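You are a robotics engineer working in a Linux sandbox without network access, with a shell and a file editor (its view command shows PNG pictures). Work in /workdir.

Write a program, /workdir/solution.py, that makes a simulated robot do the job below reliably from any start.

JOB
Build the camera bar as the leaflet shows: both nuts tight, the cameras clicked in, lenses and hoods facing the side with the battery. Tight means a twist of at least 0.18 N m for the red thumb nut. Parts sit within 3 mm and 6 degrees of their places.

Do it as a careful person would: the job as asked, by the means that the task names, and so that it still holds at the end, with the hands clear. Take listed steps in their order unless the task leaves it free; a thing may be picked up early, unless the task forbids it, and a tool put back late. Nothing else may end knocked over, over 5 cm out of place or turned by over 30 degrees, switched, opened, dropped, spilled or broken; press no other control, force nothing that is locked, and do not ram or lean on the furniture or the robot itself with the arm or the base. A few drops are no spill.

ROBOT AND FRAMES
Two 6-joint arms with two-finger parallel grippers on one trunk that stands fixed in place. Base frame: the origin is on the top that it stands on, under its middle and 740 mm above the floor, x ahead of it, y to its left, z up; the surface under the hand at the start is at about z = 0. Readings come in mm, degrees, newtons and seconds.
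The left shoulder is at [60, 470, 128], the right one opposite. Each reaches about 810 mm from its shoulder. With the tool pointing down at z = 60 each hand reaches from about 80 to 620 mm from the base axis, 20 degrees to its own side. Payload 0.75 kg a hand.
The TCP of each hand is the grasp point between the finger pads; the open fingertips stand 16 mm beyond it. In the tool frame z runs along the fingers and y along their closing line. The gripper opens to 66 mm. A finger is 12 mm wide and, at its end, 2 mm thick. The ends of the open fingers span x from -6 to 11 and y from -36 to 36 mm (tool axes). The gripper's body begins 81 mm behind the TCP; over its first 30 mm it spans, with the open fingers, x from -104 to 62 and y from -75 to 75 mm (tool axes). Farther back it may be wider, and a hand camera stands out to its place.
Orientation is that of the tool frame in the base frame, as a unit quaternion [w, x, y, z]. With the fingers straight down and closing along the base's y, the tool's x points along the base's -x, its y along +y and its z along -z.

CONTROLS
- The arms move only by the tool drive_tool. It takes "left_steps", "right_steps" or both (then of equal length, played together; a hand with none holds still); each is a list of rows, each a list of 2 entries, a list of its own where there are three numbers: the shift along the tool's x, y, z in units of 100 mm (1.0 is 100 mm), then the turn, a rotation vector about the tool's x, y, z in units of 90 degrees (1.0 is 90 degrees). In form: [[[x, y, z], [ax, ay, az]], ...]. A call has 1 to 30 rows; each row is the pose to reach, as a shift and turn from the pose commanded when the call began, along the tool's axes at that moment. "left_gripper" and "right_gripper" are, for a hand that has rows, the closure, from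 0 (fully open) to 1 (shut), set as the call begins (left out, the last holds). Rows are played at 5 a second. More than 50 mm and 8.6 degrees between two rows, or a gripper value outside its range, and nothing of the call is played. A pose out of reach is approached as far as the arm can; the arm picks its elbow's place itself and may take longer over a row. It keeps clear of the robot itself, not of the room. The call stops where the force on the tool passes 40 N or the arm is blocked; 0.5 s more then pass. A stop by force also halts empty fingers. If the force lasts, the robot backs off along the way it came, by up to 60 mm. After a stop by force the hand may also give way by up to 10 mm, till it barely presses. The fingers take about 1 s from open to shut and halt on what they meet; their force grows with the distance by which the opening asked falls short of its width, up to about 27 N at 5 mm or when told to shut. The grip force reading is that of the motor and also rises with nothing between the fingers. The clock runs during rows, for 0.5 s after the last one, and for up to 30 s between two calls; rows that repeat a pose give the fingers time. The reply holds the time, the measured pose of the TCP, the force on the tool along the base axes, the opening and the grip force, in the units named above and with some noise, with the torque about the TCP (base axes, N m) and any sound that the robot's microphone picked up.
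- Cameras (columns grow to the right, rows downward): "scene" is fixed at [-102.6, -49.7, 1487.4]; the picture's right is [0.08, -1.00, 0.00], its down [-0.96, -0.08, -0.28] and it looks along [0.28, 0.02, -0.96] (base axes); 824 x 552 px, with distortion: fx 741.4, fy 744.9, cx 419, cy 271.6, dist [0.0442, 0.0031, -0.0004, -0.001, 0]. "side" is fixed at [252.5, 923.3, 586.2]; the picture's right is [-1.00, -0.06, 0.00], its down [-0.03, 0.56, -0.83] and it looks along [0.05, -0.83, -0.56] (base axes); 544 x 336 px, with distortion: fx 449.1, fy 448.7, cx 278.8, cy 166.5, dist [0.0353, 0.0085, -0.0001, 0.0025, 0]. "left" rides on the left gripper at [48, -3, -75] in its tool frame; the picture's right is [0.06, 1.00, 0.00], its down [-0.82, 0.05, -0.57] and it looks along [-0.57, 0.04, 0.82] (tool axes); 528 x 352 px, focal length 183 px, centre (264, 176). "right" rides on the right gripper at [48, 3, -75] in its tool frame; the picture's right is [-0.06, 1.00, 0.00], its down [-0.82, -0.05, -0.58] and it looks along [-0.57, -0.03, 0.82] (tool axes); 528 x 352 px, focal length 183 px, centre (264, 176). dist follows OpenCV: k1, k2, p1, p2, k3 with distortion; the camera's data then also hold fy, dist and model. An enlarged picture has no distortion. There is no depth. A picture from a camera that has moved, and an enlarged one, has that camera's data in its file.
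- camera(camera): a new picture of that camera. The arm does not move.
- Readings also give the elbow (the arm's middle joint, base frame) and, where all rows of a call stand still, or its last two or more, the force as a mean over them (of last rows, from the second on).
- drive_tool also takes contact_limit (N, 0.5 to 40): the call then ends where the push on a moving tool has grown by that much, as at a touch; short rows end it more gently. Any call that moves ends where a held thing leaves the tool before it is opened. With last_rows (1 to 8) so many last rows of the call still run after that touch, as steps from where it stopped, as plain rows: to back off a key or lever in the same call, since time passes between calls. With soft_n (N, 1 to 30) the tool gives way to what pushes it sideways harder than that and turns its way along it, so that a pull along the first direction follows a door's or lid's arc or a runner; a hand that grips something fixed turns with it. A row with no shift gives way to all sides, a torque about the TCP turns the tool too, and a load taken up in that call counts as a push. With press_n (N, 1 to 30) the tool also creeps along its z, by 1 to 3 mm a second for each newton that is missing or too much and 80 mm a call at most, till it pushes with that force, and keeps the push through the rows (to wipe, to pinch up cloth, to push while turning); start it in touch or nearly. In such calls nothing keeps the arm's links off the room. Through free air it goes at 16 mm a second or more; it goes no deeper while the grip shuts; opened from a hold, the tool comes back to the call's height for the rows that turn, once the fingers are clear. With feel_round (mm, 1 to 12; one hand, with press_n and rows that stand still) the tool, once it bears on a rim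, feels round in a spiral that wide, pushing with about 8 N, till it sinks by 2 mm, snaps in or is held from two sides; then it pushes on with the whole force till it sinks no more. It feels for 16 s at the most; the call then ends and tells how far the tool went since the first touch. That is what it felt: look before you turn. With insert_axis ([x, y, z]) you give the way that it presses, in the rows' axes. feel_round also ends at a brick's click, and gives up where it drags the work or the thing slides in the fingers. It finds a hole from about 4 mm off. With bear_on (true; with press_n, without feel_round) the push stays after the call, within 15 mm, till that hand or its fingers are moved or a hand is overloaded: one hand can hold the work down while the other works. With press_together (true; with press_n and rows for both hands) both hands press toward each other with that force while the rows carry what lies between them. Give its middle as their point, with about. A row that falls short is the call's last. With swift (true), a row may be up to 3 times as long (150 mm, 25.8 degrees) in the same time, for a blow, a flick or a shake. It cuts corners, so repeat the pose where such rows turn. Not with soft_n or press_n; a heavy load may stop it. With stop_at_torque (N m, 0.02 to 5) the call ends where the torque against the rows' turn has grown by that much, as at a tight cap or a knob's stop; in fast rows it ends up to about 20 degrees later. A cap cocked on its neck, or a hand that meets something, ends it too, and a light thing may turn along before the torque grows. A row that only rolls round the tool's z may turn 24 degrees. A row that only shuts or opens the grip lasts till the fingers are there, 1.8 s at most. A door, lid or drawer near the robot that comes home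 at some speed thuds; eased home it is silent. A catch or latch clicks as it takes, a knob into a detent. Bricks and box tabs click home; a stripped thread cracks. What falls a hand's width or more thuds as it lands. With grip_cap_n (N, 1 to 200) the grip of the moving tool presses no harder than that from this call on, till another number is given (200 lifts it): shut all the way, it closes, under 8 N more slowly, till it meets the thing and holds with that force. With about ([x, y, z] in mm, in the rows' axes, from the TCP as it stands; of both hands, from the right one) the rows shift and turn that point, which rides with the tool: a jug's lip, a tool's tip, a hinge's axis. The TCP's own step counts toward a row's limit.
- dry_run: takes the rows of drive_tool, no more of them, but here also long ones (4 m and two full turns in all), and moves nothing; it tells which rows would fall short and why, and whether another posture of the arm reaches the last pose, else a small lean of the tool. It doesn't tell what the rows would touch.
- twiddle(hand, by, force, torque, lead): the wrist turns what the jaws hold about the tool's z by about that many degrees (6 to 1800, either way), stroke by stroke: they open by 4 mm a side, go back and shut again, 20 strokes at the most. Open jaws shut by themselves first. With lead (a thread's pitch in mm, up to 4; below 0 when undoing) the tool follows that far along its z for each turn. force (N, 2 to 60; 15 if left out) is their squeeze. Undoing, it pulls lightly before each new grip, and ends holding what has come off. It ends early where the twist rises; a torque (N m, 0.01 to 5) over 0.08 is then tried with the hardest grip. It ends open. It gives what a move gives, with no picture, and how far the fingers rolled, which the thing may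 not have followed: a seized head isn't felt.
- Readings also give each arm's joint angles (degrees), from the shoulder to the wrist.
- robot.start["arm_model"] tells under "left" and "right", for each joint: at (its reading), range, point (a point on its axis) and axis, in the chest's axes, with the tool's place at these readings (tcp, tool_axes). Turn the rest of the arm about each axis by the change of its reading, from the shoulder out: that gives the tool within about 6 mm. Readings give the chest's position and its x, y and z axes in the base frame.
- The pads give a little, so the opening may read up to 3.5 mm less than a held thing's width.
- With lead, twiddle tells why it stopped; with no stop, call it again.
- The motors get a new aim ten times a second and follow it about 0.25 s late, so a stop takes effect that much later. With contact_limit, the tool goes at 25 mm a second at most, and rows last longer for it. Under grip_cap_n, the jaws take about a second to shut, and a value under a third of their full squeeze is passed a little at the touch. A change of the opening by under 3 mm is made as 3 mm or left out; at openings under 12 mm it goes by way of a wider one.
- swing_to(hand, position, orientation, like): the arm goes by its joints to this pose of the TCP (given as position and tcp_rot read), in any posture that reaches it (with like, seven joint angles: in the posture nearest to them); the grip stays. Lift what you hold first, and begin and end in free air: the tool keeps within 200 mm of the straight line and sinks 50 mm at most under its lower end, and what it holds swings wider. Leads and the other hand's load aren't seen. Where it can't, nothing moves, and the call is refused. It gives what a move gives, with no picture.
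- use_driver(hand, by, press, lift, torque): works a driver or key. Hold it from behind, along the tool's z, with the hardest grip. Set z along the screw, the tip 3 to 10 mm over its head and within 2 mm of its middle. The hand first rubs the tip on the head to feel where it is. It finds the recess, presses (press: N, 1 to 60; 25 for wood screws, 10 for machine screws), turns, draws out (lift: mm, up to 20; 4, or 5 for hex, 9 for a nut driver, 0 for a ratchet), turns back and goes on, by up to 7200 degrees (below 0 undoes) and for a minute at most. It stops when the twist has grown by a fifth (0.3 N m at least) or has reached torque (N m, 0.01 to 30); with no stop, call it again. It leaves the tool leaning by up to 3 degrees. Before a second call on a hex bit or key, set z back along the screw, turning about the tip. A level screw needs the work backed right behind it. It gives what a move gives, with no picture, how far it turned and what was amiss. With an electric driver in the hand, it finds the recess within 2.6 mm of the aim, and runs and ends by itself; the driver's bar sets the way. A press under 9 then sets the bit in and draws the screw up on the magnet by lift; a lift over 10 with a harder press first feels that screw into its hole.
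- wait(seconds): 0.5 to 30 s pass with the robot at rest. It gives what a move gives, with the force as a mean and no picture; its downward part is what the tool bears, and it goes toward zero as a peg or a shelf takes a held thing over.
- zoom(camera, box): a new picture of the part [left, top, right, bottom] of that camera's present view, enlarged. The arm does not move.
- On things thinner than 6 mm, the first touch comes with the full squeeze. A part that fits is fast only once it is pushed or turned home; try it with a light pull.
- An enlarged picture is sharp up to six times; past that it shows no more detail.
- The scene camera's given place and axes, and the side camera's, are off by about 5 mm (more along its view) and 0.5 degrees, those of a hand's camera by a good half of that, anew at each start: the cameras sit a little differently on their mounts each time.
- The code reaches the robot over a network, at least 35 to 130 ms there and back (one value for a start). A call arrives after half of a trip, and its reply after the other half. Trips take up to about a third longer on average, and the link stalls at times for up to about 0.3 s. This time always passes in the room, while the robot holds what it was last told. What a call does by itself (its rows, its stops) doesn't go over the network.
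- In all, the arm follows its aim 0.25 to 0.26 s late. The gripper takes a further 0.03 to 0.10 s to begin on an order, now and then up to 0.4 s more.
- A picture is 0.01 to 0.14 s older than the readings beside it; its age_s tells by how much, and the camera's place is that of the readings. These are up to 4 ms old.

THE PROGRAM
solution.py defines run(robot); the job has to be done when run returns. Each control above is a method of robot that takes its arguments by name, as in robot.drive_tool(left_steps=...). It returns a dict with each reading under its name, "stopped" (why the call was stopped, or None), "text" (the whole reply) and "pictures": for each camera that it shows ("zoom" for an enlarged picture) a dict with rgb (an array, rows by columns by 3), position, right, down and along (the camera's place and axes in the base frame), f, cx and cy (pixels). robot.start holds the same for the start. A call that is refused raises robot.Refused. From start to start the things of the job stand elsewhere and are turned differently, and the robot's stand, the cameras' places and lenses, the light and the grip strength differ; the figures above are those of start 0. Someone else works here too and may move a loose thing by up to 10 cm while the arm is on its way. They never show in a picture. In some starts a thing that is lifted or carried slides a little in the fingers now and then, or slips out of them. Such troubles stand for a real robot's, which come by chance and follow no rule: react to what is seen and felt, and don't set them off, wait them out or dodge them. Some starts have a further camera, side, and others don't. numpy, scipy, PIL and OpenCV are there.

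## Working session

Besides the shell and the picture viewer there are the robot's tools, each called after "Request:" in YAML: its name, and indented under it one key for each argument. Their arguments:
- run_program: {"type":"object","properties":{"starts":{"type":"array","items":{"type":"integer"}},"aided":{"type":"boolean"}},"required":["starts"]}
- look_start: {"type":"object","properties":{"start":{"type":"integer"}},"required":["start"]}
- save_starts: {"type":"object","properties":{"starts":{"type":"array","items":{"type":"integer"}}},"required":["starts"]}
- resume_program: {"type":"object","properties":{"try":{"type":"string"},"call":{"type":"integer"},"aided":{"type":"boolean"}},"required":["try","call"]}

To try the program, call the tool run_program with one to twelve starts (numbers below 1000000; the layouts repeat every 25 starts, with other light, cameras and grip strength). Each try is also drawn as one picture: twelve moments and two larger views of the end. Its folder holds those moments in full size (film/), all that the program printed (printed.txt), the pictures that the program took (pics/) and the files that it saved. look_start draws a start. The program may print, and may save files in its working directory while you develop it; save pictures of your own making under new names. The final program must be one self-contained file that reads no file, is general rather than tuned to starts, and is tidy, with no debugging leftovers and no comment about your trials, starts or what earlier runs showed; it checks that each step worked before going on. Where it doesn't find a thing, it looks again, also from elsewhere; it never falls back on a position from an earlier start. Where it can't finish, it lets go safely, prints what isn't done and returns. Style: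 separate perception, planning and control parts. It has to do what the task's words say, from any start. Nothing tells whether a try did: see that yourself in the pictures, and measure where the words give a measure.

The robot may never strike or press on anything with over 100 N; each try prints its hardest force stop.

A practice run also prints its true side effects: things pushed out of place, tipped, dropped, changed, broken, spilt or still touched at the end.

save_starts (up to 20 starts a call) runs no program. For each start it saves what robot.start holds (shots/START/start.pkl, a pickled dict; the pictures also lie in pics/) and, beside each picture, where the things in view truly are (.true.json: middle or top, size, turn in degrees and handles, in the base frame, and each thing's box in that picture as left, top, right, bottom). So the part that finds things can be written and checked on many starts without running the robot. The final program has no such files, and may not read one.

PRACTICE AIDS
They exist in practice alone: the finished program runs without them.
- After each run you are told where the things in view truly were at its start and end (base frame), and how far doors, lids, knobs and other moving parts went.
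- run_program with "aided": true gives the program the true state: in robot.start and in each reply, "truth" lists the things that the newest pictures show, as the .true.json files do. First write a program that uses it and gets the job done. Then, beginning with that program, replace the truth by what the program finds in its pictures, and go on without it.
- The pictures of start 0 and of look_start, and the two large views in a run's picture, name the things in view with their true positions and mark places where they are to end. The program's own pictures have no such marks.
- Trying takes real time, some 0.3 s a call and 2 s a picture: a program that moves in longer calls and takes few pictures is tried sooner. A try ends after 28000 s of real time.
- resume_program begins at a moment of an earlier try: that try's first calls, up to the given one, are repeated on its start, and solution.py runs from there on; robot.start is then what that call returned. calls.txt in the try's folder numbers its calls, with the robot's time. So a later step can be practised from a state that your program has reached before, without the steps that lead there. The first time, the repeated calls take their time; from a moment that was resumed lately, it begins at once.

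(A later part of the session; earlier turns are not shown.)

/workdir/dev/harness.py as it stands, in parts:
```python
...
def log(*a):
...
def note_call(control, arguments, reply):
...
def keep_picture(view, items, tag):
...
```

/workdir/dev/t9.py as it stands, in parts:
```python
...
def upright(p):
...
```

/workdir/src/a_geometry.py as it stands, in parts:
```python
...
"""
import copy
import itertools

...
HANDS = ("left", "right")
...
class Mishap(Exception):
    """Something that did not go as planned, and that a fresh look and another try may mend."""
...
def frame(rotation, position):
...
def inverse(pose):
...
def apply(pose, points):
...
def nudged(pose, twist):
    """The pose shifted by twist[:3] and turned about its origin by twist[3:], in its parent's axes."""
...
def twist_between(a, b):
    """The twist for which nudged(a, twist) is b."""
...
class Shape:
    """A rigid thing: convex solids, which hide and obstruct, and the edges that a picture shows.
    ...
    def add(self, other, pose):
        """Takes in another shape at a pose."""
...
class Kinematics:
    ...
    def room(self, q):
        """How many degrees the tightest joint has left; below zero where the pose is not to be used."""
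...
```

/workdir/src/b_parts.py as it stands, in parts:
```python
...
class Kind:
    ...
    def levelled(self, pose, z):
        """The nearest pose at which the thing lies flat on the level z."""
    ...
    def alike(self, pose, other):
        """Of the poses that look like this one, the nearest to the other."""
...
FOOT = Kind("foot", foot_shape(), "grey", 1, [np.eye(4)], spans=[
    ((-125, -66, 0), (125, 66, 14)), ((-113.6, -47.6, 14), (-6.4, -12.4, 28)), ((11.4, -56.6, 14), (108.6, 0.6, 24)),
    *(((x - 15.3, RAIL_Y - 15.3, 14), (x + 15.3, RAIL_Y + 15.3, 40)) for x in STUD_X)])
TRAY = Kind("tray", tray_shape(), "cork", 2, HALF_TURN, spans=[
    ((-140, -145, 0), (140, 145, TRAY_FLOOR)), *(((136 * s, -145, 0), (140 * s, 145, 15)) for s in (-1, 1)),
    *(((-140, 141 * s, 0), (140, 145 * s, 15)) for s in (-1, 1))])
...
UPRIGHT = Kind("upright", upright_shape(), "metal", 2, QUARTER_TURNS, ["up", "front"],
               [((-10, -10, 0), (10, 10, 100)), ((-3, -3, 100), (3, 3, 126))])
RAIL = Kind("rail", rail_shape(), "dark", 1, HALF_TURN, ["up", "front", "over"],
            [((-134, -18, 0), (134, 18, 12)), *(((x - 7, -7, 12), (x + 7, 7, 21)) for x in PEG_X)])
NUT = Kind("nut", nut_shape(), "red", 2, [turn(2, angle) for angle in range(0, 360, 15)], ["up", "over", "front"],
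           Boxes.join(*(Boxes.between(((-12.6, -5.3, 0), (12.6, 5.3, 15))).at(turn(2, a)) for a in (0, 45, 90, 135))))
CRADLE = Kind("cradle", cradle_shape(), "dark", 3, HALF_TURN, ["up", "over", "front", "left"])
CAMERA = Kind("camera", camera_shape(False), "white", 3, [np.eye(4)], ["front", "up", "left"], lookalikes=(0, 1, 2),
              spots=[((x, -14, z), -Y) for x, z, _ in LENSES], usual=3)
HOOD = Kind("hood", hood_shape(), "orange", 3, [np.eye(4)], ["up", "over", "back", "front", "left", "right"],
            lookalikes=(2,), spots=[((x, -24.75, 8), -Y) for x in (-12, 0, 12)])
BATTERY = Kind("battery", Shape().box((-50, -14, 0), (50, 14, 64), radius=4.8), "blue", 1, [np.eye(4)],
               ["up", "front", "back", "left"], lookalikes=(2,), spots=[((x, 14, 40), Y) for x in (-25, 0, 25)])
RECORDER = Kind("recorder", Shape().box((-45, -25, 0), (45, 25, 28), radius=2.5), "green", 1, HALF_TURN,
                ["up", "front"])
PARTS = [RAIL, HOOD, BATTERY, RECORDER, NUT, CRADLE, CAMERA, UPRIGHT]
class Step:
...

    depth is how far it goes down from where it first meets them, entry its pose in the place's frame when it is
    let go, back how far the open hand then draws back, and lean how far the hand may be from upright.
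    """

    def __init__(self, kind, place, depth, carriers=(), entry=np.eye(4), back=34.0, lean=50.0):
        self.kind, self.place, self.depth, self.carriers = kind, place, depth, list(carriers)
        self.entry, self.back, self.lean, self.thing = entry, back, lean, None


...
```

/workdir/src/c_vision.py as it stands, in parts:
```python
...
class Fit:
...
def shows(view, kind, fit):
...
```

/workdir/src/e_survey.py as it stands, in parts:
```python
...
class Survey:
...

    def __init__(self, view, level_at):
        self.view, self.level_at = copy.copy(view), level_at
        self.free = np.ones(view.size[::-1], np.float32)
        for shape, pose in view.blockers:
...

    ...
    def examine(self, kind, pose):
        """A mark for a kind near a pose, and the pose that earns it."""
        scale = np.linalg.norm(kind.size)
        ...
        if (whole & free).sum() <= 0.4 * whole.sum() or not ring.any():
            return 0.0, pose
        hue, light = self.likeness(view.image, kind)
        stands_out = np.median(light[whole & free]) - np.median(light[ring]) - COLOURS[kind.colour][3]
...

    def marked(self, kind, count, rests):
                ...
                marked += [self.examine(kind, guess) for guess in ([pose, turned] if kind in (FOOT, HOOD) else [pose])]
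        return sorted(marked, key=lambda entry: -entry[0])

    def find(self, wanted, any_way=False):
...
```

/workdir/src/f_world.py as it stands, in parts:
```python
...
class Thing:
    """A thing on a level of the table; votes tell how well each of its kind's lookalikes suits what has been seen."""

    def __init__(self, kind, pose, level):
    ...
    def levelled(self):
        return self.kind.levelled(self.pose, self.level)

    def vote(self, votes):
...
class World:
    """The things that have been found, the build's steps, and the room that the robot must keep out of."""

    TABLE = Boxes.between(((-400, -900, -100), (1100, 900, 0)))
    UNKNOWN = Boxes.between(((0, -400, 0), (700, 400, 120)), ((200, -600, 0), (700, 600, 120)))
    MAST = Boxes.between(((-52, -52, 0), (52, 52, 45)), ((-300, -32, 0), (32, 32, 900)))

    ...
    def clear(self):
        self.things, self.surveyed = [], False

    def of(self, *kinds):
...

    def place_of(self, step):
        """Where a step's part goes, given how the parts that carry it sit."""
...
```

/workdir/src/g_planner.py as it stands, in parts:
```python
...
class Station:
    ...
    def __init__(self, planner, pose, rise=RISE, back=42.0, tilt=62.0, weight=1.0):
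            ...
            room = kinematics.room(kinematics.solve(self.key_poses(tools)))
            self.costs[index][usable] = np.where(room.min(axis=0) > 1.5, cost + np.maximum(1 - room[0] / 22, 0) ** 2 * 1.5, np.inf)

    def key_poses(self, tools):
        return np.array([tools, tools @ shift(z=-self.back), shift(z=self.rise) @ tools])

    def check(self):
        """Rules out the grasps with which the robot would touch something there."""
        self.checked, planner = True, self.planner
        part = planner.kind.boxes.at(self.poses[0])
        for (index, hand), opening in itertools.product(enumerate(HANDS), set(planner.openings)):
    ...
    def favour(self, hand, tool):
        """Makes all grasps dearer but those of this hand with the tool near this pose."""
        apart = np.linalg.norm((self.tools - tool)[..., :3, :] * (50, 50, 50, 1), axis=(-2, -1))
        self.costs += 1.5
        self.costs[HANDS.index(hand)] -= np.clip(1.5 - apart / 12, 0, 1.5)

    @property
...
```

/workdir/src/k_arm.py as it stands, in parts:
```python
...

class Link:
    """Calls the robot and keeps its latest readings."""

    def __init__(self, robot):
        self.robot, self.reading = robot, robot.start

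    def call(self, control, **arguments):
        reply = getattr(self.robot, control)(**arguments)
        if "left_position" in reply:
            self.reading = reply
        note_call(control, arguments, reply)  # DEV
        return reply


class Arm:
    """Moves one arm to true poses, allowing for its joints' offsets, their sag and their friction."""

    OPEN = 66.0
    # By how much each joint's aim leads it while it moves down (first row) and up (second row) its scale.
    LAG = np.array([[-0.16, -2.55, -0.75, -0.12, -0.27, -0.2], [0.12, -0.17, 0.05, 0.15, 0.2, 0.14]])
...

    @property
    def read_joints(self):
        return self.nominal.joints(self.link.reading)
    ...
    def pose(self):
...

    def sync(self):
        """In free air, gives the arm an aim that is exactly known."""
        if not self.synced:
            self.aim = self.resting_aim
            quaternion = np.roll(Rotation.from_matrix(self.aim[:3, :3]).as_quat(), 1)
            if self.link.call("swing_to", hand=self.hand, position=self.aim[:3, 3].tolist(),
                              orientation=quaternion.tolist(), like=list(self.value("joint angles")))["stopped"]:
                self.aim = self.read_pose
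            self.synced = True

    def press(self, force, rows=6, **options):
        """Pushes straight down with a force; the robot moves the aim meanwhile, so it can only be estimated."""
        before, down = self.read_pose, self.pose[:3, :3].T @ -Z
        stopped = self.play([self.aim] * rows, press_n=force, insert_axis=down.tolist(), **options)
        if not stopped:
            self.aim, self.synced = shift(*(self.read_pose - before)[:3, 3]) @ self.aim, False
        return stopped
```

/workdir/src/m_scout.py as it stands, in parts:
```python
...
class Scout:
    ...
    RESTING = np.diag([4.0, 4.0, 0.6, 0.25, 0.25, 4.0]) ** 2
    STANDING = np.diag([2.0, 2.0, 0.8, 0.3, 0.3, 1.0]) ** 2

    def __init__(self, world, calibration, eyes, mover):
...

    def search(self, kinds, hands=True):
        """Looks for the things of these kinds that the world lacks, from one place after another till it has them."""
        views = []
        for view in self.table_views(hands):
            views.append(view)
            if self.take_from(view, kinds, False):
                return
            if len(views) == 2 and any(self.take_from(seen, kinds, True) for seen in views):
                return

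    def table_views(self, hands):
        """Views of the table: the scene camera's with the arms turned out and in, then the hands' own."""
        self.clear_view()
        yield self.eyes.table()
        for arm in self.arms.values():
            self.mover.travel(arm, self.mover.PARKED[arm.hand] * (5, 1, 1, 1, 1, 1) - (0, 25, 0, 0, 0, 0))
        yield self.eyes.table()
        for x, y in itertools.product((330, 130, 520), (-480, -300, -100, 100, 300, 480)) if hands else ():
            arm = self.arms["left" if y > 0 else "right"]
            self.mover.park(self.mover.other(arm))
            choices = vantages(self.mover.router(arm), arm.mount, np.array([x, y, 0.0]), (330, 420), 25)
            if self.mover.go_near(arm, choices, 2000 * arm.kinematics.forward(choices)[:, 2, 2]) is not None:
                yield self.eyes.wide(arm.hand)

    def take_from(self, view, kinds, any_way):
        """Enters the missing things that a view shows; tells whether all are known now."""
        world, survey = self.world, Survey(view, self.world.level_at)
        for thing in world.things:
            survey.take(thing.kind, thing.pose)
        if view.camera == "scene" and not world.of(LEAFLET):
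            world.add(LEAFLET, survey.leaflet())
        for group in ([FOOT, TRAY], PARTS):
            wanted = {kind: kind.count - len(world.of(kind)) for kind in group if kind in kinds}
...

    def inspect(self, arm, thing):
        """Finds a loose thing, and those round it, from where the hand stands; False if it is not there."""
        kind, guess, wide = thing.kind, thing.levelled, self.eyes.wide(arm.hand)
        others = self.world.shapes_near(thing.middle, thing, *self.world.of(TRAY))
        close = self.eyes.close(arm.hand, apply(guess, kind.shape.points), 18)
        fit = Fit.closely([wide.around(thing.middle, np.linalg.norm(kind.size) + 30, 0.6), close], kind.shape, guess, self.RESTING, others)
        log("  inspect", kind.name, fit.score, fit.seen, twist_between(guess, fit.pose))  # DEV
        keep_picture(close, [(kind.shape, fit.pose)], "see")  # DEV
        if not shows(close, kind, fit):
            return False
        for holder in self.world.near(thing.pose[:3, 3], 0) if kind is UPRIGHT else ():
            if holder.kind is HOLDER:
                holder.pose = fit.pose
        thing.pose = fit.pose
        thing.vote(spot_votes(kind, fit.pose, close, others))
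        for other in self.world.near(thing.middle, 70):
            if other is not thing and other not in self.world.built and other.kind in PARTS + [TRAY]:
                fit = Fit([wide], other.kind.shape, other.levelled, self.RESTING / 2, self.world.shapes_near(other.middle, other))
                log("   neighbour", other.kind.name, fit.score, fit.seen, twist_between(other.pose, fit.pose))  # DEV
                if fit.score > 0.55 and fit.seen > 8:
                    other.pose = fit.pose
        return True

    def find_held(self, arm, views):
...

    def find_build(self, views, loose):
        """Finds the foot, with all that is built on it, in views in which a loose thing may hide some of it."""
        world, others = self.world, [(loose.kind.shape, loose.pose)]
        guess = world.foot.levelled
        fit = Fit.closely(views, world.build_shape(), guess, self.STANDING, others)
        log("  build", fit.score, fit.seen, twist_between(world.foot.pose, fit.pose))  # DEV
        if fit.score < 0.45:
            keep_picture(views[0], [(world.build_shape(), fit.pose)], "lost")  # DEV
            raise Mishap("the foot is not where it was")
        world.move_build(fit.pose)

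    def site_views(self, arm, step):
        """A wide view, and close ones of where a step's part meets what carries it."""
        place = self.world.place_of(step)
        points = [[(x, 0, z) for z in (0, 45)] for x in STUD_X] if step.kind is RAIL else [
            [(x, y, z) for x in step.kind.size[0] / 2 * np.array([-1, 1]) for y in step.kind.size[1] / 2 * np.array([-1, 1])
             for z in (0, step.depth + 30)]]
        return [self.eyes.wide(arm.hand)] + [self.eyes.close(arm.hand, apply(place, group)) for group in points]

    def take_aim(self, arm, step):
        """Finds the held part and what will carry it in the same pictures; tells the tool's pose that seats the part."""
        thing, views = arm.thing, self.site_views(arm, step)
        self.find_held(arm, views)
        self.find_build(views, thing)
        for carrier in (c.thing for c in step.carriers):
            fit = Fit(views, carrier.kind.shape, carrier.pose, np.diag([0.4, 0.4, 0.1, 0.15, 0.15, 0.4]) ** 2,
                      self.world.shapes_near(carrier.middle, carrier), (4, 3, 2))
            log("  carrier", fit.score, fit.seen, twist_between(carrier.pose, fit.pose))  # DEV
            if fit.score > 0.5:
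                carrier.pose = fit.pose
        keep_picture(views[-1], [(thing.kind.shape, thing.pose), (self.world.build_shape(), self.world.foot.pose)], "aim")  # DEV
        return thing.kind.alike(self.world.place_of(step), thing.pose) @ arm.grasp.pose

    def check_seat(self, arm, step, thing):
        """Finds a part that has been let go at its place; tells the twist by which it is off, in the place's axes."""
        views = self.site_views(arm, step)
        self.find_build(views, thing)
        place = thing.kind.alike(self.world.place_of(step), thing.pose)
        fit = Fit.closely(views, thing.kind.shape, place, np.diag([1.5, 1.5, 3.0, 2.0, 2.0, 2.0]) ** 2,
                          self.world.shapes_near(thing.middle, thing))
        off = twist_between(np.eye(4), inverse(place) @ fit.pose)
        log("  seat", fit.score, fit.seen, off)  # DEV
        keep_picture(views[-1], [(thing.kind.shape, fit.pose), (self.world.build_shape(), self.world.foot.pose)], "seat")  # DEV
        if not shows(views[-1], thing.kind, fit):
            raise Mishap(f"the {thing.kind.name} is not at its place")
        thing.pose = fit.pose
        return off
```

View /workdir/pics/v.png

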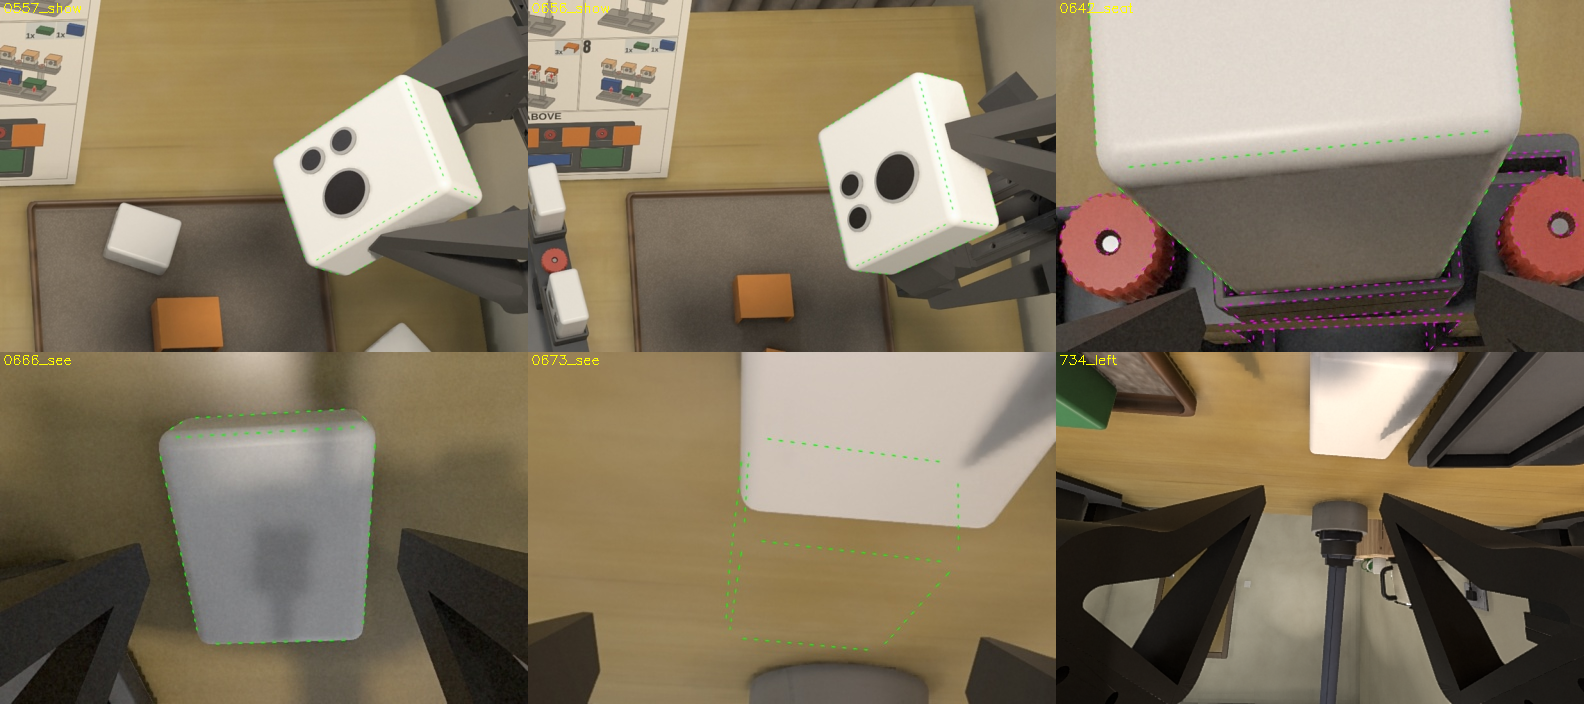

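```bash
cd /workdir; grep -A1 -E "^(587|586) " runs/022_start3/replies.txt | cut -c1-900; grep -h -A1 "press_n" runs/022_start3/replies.txt | grep -o "heard.*" ; grep -rh "heard" runs/*/replies.txt | grep -o "heard[^|]*" | sort | uniq -c; grep -rh "    ! " runs/*/log.txt | cut -c1-200 | sed 's/[0-9]\+/N/g' | sort | uniq -c | sort -rn | head -20
```

```text
586 drive_tool {} 
    time: 1265.4 | left_position: [385.4, 426.0, 808.7] | left_tcp_rot: [0.88, 0.033, 0.469, -0.06] | left_wrist_force: [-0.6, 0.3, 0.1] | left_mean force: [-0.05, -0.11, 0.1] | left_ft_torque: [0.03, -0.02, 0.0] | left_width: 34.7 | left_finger_force: 0.0 | left_joint angles: [7.5, -7.4, 0.0, 35.7, 0.9, 27.9, -0.6] | left_elbow: [80.0, 466.9, 433.0] | right_position: [429.1, -98.5, 155.5] | right_tcp_rot: [-0.258, 0.593, 0.719, 0.253] | right_wrist_force: [2.8, -1.1, 10.9] | right_mean force: [2.69, 0.01, 11.1] | right_ft_torque: [-0.18, 0.28, 0.18] | right_width: 51.1 | right_finger_force: 31.7 | right_joint angles: [31.8, 21.0, 0.0, 85.2, 44.1, 60.9, 92.8] | right_elbow: [198.9, -384.0, 387.1] | right joints allow a turn about the tool's z of: [80.0, -260.0] | chest position: [-0.1, 0.0, 127.8] | chest axes: [[1.0, 0.0, 0.0001], [0.0, 1.0, 0.0], [-0.0001, 0.0, 1.0]]
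587 drive_tool {'press_n': 28, 'insert_axis': [-0.7101447977167875, -0.016907480920916308, 0.7038526148027664]} 
    time: 1267.2 | left_position: [385.4, 426.0, 808.7] | left_tcp_rot: [0.88, 0.033, 0.469, -0.06] | left_wrist_force: [0.5, -0.4, 0.6] | left_mean force: [-0.06, 0.04, -0.04] | left_ft_torque: [-0.02, -0.02, 0.01] | left_width: 34.7 | left_finger_force: 0.0 | left_joint angles: [7.5, -7.4, 0.0, 35.7, 0.9, 27.9, -0.6] | left_elbow: [80.0, 466.9, 433.0] | right_position: [429.0, -96.5, 152.8] | right_tcp_rot: [-0.267, 0.592, 0.712, 0.268] | right_wrist_force: [-2.7, -5.6, 27.4] | right_mean force: [-1.07, -4.39, 21.59] | right_ft_torque: [-0.19, 0.96, 0.47] | right_width: 51.1 | right_finger_force: 31.9 | right_joint angles: [31.5, 20.8, 0.0, 87.1, 47.1, 59.0, 90.5] | right_elbow: [198.1, -385.0, 387.0] | right joints allow a turn about the tool's z of: [80.0, -260.0] | chest position: [-0.1, 0.0, 127.8] | chest axes: [[1.0, 0.0, 0.0004], [0.0, 1.0, -0.0001], [-0.0004, 0.0001, 1.0]] | he
heard: snap
heard: snap
      2 heard: snap
      1 heard: thud 
      6  N     ! twiddle the jaws are shut, and hold nothing []
      3  N     ! drive_tool stopped in row N (right hand): the torque grew by the amount asked; the commanded pose is now the measured one []
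      2  N     ! drive_tool None ['heard: snap']
      1  N     ! twiddle the grip shut on nothing []
      1  N     ! twiddle the grip shut on nothing ['heard: thud']
      1  N     ! drive_tool stopped in row N (right hand): the held thing left the tool; the commanded pose is now the measured one []
```

```bash
cd /workdir; grep -A1 -E "^(58[5-9]|59[0-2]|63[6-9]|640) " runs/022_start3/replies.txt | grep -o -E "^[0-9]+ [a-z_]+|right_position: [^|]*|right_wrist_force: [^|]*|right_width: [^|]*|heard.*" | paste -s -d' ' | sed 's/ \([0-9]\{3\} [a-z]\)/\n\1/g'; grep -l "held thing left" runs/*/log.txt; grep -B6 -A3 "held thing left" runs/*/log.txt | cut -c1-200; cat dev/lagfit.py
```

```text
585 drive_tool right_position: [428.8, -99.5, 160.4]  right_wrist_force: [1.4, 0.5, 1.8]  right_width: 51.1 
586 drive_tool right_position: [429.1, -98.5, 155.5]  right_wrist_force: [2.8, -1.1, 10.9]  right_width: 51.1 
587 drive_tool right_position: [429.0, -96.5, 152.8]  right_wrist_force: [-2.7, -5.6, 27.4]  right_width: 51.1  heard: snap
588 drive_tool right_position: [432.3, -96.1, 150.6]  right_wrist_force: [1.6, 0.2, 20.1]  right_width: 61.0 
589 drive_tool right_position: [436.9, -122.9, 151.3]  right_wrist_force: [6.4, 4.4, -1.4]  right_width: 61.2 
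590 swing_to right_position: [436.9, -123.1, 151.2]  right_wrist_force: [1.3, 0.9, 0.5]  right_width: 61.2 
591 camera
592 zoom
636 drive_tool right_position: [320.3, -114.5, 168.1]  right_wrist_force: [1.9, -0.9, 14.9]  right_width: 51.1 
637 drive_tool right_position: [319.3, -112.3, 166.1]  right_wrist_force: [-0.8, -6.0, 30.0]  right_width: 51.1  heard: snap
638 drive_tool right_position: [319.7, -116.8, 143.6]  right_wrist_force: [0.3, -0.3, 2.8]  right_width: 61.0 
639 drive_tool right_position: [324.7, -142.1, 154.6]  right_wrist_force: [0.9, 1.5, -4.0]  right_width: 61.0 
640 swing_to right_position: [324.9, -142.2, 154.8]  right_wrist_force: [3.1, 1.9, 1.0]  right_width: 61.0 
runs/018_start3/log.txt
runs/018_start3/log.txt- 265 grip [0.14 0.12 9.67 -1.9 0.64 172.37] lag [-0.03 -1.55 -0.13 -0.11 -0.06 -0.24] [4 4.7 1.8] [-0.14, 0.05, 0.01] 23.20 time: 515.8
runs/018_start3/log.txt- 266 stroke [-0.67 -0.09 9.69 2.11 -0.59 -146.66] lag [-0.12 -1.49 -0.22 -0.03 -0.14 0.62] [0.5 2.4 0.2] [-0.1, -0.03, 0.07] 23.00 time: 522.6
runs/018_start3/log.txt- 267 [('camera bar foot', [316.0, -76.0, 20.0], 0, -172.0), ('upright', [265.0, -120.0, 77.0], 0, -173.0), ('upright', [377.0, -105.0, 77.0], 1, 97.0), ('camera rail', [322.0, 
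runs/018_start3/log.txt- 270 grip [-0.27 -0.47 9.99 -1.87 0.77 172.68] lag [-0.04 -1.45 -0.22 -0.08 -0.15 0.07] [0.5 1.1 -0.7] [-0.15, 0.03, 0.01] 23.00 time: 529.5
runs/018_start3/log.txt- 271 stroke [-0.74 -0.71 9.63 1.99 -0.56 -146.64] lag [-0.05 -1.42 -0.34 -0.09 -0.15 0.71] [-0.2 -1.4 0.2] [-0.05, -0.07, 0.0] 23.00 time: 535.5
runs/018_start3/log.txt- 272 [('camera bar foot', [316.0, -76.0, 20.0], 0, -172.0), ('upright', [265.0, -120.0, 77.0], 0, -173.0), ('upright', [377.0, -105.0, 77.0], 1, 97.0), ('camera rail', [322.0, 
runs/018_start3/log.txt: 275     ! drive_tool stopped in row 3 (right hand): the held thing left the tool; the commanded pose is now the measured one []
runs/018_start3/log.txt: 275 grip [-0.71 -0.18 12.37 -2 0.32 172.7] lag [-0 -0 0 -0 -0 -0] [2.3 2.8 0.7] [-0.14, 0.1, -0.01] 0.00 time: 542.3 | stopped in row 3 (right hand): the held thing left the t
runs/018_start3/log.txt- 276 stroke [-0.91 0.18 11.87 2.29 0.07 -147.01] lag [0.03 0.01 -0.11 -0.18 0.17 0.39] [-2.7 -3.4 -2.3] [0.17, -0.18, 0.03] 0.00 time: 548.4
runs/018_start3/log.txt- 277 [('camera bar foot', [316.0, -76.0, 20.0], 0, -172.0), ('upright', [266.0, -120.0, 77.0], 0, -173.0), ('upright', [376.0, -104.0, 77.0], 0, 99.0), ('camera rail', [322.0, 
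runs/018_start3/log.txt- 280 grip [-0.55 -0.06 11.76 -2.15 0.31 172.43] lag [-0.03 0 -0.12 0.08 0.19 -0.22] [-2.3 -2.6 -1.8] [0.14, -0.03, 0.0] 0.00 time: 555.8
import numpy as np,glob,sys
np.set_printoptions(precision=3,suppress=True,linewidth=200)
def feats(q):
    s=np.radians(q[:,1]); e=np.radians(q[:,1]+q[:,2]-90)
    up=300*np.sin(s)+59.55*np.cos(s); fo=300*np.cos(e)
    p=np.radians(q[:,4]); r=np.radians(q[:,3])
    ha=200*(np.cos(e)*np.cos(p)-np.sin(e)*np.sin(p)*np.cos(r))
    return up/100,fo/100,ha/100
if __name__=='__main__':
  for f in sys.argv[1:]:
    d=np.loadtxt(f).reshape(-1,18)
    q,m,l=d[:,:6],d[:,6:12],d[:,12:]
    up,fo,ha=feats(q)
    for k in range(len(d)):
        if np.abs(m[k,1:3]).max()>0.25: print(np.r_[up[k],fo[k],ha[k]].round(2),m[k,1:5].round(1),l[k,1:5].round(2))
```

```bash
cd /workdir; cp -r src dev/src_021; python3 - <<'E'
def sub(p, old, new, n=1):
    s=open(p).read(); assert s.count(old)>=1, (p, old); open(p,'w').write(s.replace(old,new) if n==0 else s.replace(old,new,n))
def between(p, a, b, new):
    s=open(p).read(); i=s.index(a); j=s.index(b,i) if b else len(s); open(p,'w').write(s[:i]+new+s[j:])

# ---- parts
sub('src/b_parts.py','''        self.entry, self.back, self.lean, self.thing = entry, back, lean, None
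''','''        self.entry, self.back, self.lean = entry, back, lean
        self.thing, self.fast = None, False
''')
sub('src/b_parts.py','''    let go, back how far the open hand then draws back, and lean how far the hand may be from upright.
''','''    let go, back how far the open hand then draws back, and lean how far the hand may be from upright.
    thing is the part once it sits there, and fast tells that it has been screwed or clicked home, if need be.
''')

# ---- world
p='src/f_world.py'
sub(p,'''    """A thing on a level of the table; votes tell how well each of its kind's lookalikes suits what has been seen."""
''','''    """A thing that lies flat on a level, or askew if that is None.

    votes tell how well each of its kind's lookalikes suits what has been seen.
    """
''')
sub(p,'''        return self.kind.levelled(self.pose, self.level)
''','''        return self.pose if self.level is None else self.kind.levelled(self.pose, self.level)
''')
sub(p,'''    """The things that have been found, the build's steps, and the room that the robot must keep out of."""
''','''    """The things that have been found, the build's steps, and the room that the robot must keep out of.

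    doubted holds things that were not there when a hand came, and shunned the (hand, pose) pairs that led to mishaps.
    """
''')
sub(p,'''        self.things, self.surveyed = [], False
''','''        self.things, self.doubted, self.shunned, self.surveyed = [], [], [], False
''')
between(p,'    @property\n    def foot','    def place_of','''    def forget(self, thing):
        self.things.remove(thing)
        self.doubted.append(thing)

    @property
    def foot(self):
        return self.of(FOOT)[0]

    @property
    def built(self):
        return [self.foot] + [step.thing for step in self.steps if step.thing]

    @property
    def next_step(self):
        return next((step for step in self.steps if not step.fast), None)

    def loose(self, *kinds):
        return [thing for thing in self.of(*kinds) if thing not in self.built]

    @staticmethod
    def move(things, pose):
        """Moves the first of some things to a pose, and the others with it."""
        change = pose @ inverse(things[0].pose)
        for thing in things:
            thing.pose = change @ thing.pose

    @staticmethod
    def shape_of(things):
        """Some things as one shape, in the frame of the first."""
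        shape = Shape()
        for thing in things:
            shape.add(thing.kind.shape, inverse(things[0].pose) @ thing.pose)
        return shape

''')

# ---- planner
p='src/g_planner.py'
sub(p,'''            self.costs[index][usable] = np.where(room.min(axis=0) > 1.5, cost + np.maximum(1 - room[0] / 22, 0) ** 2 * 1.5, np.inf)

''','''            self.costs[index][usable] = np.where(room.min(axis=0) > 1.5, cost + np.maximum(1 - room[0] / 22, 0) ** 2 * 1.5, np.inf)
        for hand, tool in planner.world.shunned:
            self.costs[HANDS.index(hand)] += np.clip(2 - self.distances(tool) / 20, 0, 2)

    def distances(self, tool):
        """How far each grasp's tool is from a pose, a degree counting for about as much as a mm."""
        return np.linalg.norm((self.tools - tool)[..., :3, :] * (50, 50, 50, 1), axis=(-2, -1))

''')
sub(p,'''        apart = np.linalg.norm((self.tools - tool)[..., :3, :] * (50, 50, 50, 1), axis=(-2, -1))
        self.costs += 1.5
        self.costs[HANDS.index(hand)] -= np.clip(1.5 - apart / 12, 0, 1.5)
''','''        self.costs += 1.5
        self.costs[HANDS.index(hand)] -= np.clip(1.5 - self.distances(tool) / 12, 0, 1.5)
''')

# ---- survey
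p='src/e_survey.py'
sub(p,'''    def __init__(self, view, level_at):
        self.view, self.level_at = copy.copy(view), level_at
''','''    def __init__(self, view, level_at, doubted=()):
        self.view, self.level_at, self.doubted = copy.copy(view), level_at, doubted
''')
sub(p,'''        """A mark for a kind near a pose, and the pose that earns it."""''','''        """A mark for a kind near a pose (None if that place is hidden), and the pose that earns it."""''')
sub(p,'''            return 0.0, pose
''','''            return None, pose
''')
sub(p,'''        return sorted(marked, key=lambda entry: -entry[0])
''','''        marked = [(mark - 0.1 * self.letdowns(kind, pose), pose) for mark, pose in marked if mark is not None]
        return sorted(marked, key=lambda entry: -entry[0])

    def letdowns(self, kind, pose):
        """How often a thing of this kind was expected to lie in this way at this place, and did not."""
        return sum(thing.kind is kind and np.linalg.norm(thing.middle - apply(pose, kind.middle)) < 10
                   and thing.pose[2, :3] @ pose[2, :3] > 0.9 for thing in self.doubted)
''')

# ---- link and arm
p='src/k_arm.py'
between(p,'class Link','class Arm','''class Link:
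    """Calls the robot, keeps its latest readings and counts the clicks that it hears."""

    def __init__(self, robot):
        self.robot, self.reading, self.clicks = robot, robot.start, 0

    def call(self, control, **arguments):
        try:
            reply = getattr(self.robot, control)(**arguments)
        except self.robot.Refused as refusal:
            raise Mishap(f"{control} was refused ({refusal})") from refusal
        if "left_position" in reply:
            self.reading = reply
        self.clicks += any(sound in reply["text"].partition("heard:")[2] for sound in ("snap", "click"))
        note_call(control, arguments, reply)  # DEV
        return reply


''')
between(p,'    def sync(self)',None,'''    def sync(self):
        """In free air, gives the arm an aim that is exactly known."""
        if self.synced:
            return
        aim, self.synced = self.resting_aim, True
        quaternion = np.roll(Rotation.from_matrix(aim[:3, :3]).as_quat(), 1)
        with contextlib.suppress(Mishap):
            reply = self.link.call("swing_to", hand=self.hand, position=aim[:3, 3].tolist(),
                                   orientation=quaternion.tolist(), like=list(self.value("joint angles")))
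            self.aim = self.read_pose if reply["stopped"] else aim

    def press(self, *forces):
        """Pushes straight down with one force after the other, till something clicks, and eases off again.

        The robot moves the aim meanwhile, so it can only be estimated afterwards.
        """
        clicks, down = self.link.clicks, (self.pose[:3, :3].T @ -Z).tolist()
        for force in forces:
            if self.link.clicks == clicks and self.play([self.aim] * 8, press_n=force, insert_axis=down):
                return
            log("  pressed", force, self.pose[:3, 3], self.force)  # DEV
        if not self.play([self.aim] * 8, press_n=1, insert_axis=down):
            self.aim, self.synced = frame(self.aim[:3, :3], self.resting_aim[:3, 3]), False
        log("  eased", self.pose[:3, 3], self.force)  # DEV
''')
sub('src/a_geometry.py','import copy\n','import contextlib\nimport copy\n')

# ---- scout
p='src/m_scout.py'
sub(p,'''    STANDING = np.diag([2.0, 2.0, 0.8, 0.3, 0.3, 1.0]) ** 2
''','''    ASKEW = np.diag([4.0, 4.0, 4.0, 6.0, 6.0, 5.0]) ** 2
    STANDING = np.diag([2.0, 2.0, 0.8, 0.3, 0.3, 1.0]) ** 2
    SLIDING = np.diag([0.5, 0.5, 0.1, 0.15, 0.15, 0.4]) ** 2
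''')
between(p,'    def search','    def table_views','''    def search(self, kinds, hands=True):
        """Looks for the things of these kinds that the world lacks, from one place after another till it has them."""
        views = []
        for view in self.table_views(hands):
            views.append(view)
            if len(views) == 1 and self.world.surveyed:
                self.review(view)
            if self.take_from(view, kinds, len(views) > 2):
                return
            if len(views) == 2 and any(self.take_from(seen, kinds, True) for seen in views):
                return
        self.world.doubted.clear()

    def review(self, view):
        """Follows the build in the scene camera's view, and forgets the loose things that have left their places."""
        world, survey = self.world, Survey(view, self.world.level_at)
        shape, around = world.shape_of(world.built), view.around(world.foot.middle, 330, 1.4)
        for spread in (3, 15, 50):
            fit = Fit.anywhere(around, shape, world.foot.levelled, np.diag([spread, spread, 1, 0.2, 0.2, spread / 4]) ** 2)
            log("  review build", fit.score, twist_between(world.foot.pose, fit.pose))  # DEV
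            if fit.score > 0.5:
                world.move(world.built, fit.pose)
                break
        for thing in world.built:
            survey.take(thing.kind, thing.pose)
        for thing in set(world.loose(*PARTS)) - {arm.thing for arm in self.arms.values()}:
            mark = survey.examine(thing.kind, thing.levelled)[0]
            log("  review", thing.kind.name, mark)  # DEV
            if mark is not None and mark < 0.5:
                world.things.remove(thing)

''')
sub(p,"Survey(view, self.world.level_at)\n        for thing in world.things:","Survey(view, self.world.level_at, self.world.doubted)\n        for thing in world.things:")
between(p,'    def inspect','        for holder in','''    def inspect(self, arm, thing):
        """Finds a loose thing, and those round it, from where the hand stands."""
        kind, guess, wide = thing.kind, thing.levelled, self.eyes.wide(arm.hand)
        others = self.world.shapes_near(thing.middle, thing, *self.world.of(TRAY))
        close = self.eyes.close(arm.hand, apply(guess, kind.shape.points), 18)
        views = [wide.around(thing.middle, np.linalg.norm(kind.size) + 30, 0.6), close]
        fit = Fit.closely(views, kind.shape, guess, self.RESTING, others)
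        log("  inspect", kind.name, fit.score, fit.seen, twist_between(guess, fit.pose))  # DEV
        if fit.score < 0.65:
            askew = Fit.closely(views, kind.shape, guess, self.ASKEW, others)
            log("  askew", askew.score, askew.seen, twist_between(guess, askew.pose))  # DEV
            if askew.score > max(fit.score + 0.12, 0.55):
                fit, thing.level = askew, None
        keep_picture(close, [(kind.shape, fit.pose)], "see")  # DEV
        if not shows(close, kind, fit):
            self.world.forget(thing)
            raise Mishap(f"the {kind.name} is not where it was")
''')
sub(p,'''                    other.pose = fit.pose
        return True
''','''                    other.pose = fit.pose
''')
between(p,'    def find_build','    def site_views','''    def find_build(self, views, loose):
        """Finds the build in views in which a loose thing may hide some of it; its uprights have some play in the foot."""
        world = self.world
        fit = Fit.closely(views, world.shape_of(world.built), world.foot.levelled, self.STANDING, [(loose.kind.shape, loose.pose)])
        log("  build", fit.score, fit.seen, twist_between(world.foot.pose, fit.pose))  # DEV
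        if fit.score < 0.45:
            keep_picture(views[0], [(world.shape_of(world.built), fit.pose)], "lost")  # DEV
            raise Mishap("the foot is not where it was")
        world.move(world.built, fit.pose)
        if not world.loose(RAIL):
            bar = [thing for thing in world.built if thing.kind in (RAIL, NUT, CRADLE, CAMERA, HOOD)]
            if bar:
                self.refine(views, bar)
                self.refine(views, [thing for thing in world.built if thing not in bar and thing.kind is not UPRIGHT])

    def refine(self, views, things):
        """Follows things that may have slid a little together."""
        others = [(thing.kind.shape, thing.pose) for thing in self.world.near(things[0].middle, 200) if thing not in things]
        fit = Fit(views, self.world.shape_of(things), things[0].pose, self.SLIDING, others, (4, 3, 2))
        log("  refine", things[0].kind.name, len(things), fit.score, fit.seen, twist_between(things[0].pose, fit.pose))  # DEV
        if fit.score > 0.5:
            self.world.move(things, fit.pose)

''')
sub(p,'''        if not world.loose(RAIL):
            bar = [thing for thing in world.built if thing.kind in (RAIL, NUT, CRADLE, CAMERA, HOOD)]
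            if bar:
                self.refine(views, bar)
                self.refine(views, [thing for thing in world.built if thing not in bar and thing.kind is not UPRIGHT])
''','''        bar = [thing for thing in world.built if thing.kind in (RAIL, NUT, CRADLE, CAMERA, HOOD)]
        if bar:
            self.refine(views, bar)
            self.refine(views, [thing for thing in world.built if thing.kind in (FOOT, RECORDER, BATTERY)])
''')
between(p,'    def take_aim',None,'''    def take_aim(self, arm, step):
        """Finds the held part and what will carry it in the same pictures; tells the tool's pose that brings it in."""
        thing, views = arm.thing, self.site_views(arm, step)
        self.find_held(arm, views)
        self.find_build(views, thing)
        for carrier in step.carriers:
            self.refine(views, [carrier.thing])
        keep_picture(views[-1], [(thing.kind.shape, thing.pose), (self.world.shape_of(self.world.built), self.world.foot.pose)], "aim")  # DEV
        return thing.kind.alike(self.world.place_of(step) @ step.entry, thing.pose) @ arm.grasp.pose

    def find_at_place(self, arm, step, thing):
        """Finds a part that has been let go at its place; tells the twist by which it is off, in the place's axes."""
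        views = self.site_views(arm, step)
        self.find_build(views, thing)
        place = thing.kind.alike(self.world.place_of(step), thing.pose)
        others = self.world.shapes_near(thing.middle, thing)
        fits = [Fit.closely(views, thing.kind.shape, guess, np.diag([1.5, 1.5, 3.0, 2.0, 2.0, 2.0]) ** 2, others)
                for guess in (place, nudged(place, twist_between(place, thing.pose) * 0.6))]
        fit = max(fits, key=lambda fit: fit.score)
        off = twist_between(np.eye(4), inverse(place) @ fit.pose)
        log("  seat", fit.score, fit.seen, off)  # DEV
        keep_picture(views[-1], [(thing.kind.shape, fit.pose), (self.world.shape_of(self.world.built), self.world.foot.pose)], "seat")  # DEV
        if not shows(views[-1], thing.kind, fit):
            self.world.forget(thing)
            raise Mishap(f"the {thing.kind.name} is not at its place")
        thing.pose, thing.level = fit.pose, None
        return off
''')
E
grep -n "build_shape\|move_build\|check_seat" src/*.py
```

```text
src/n_skills.py:150:        off = self.scout.check_seat(arm, step, thing)
src/n_skills.py:154:            off = self.scout.check_seat(arm, step, thing)
```

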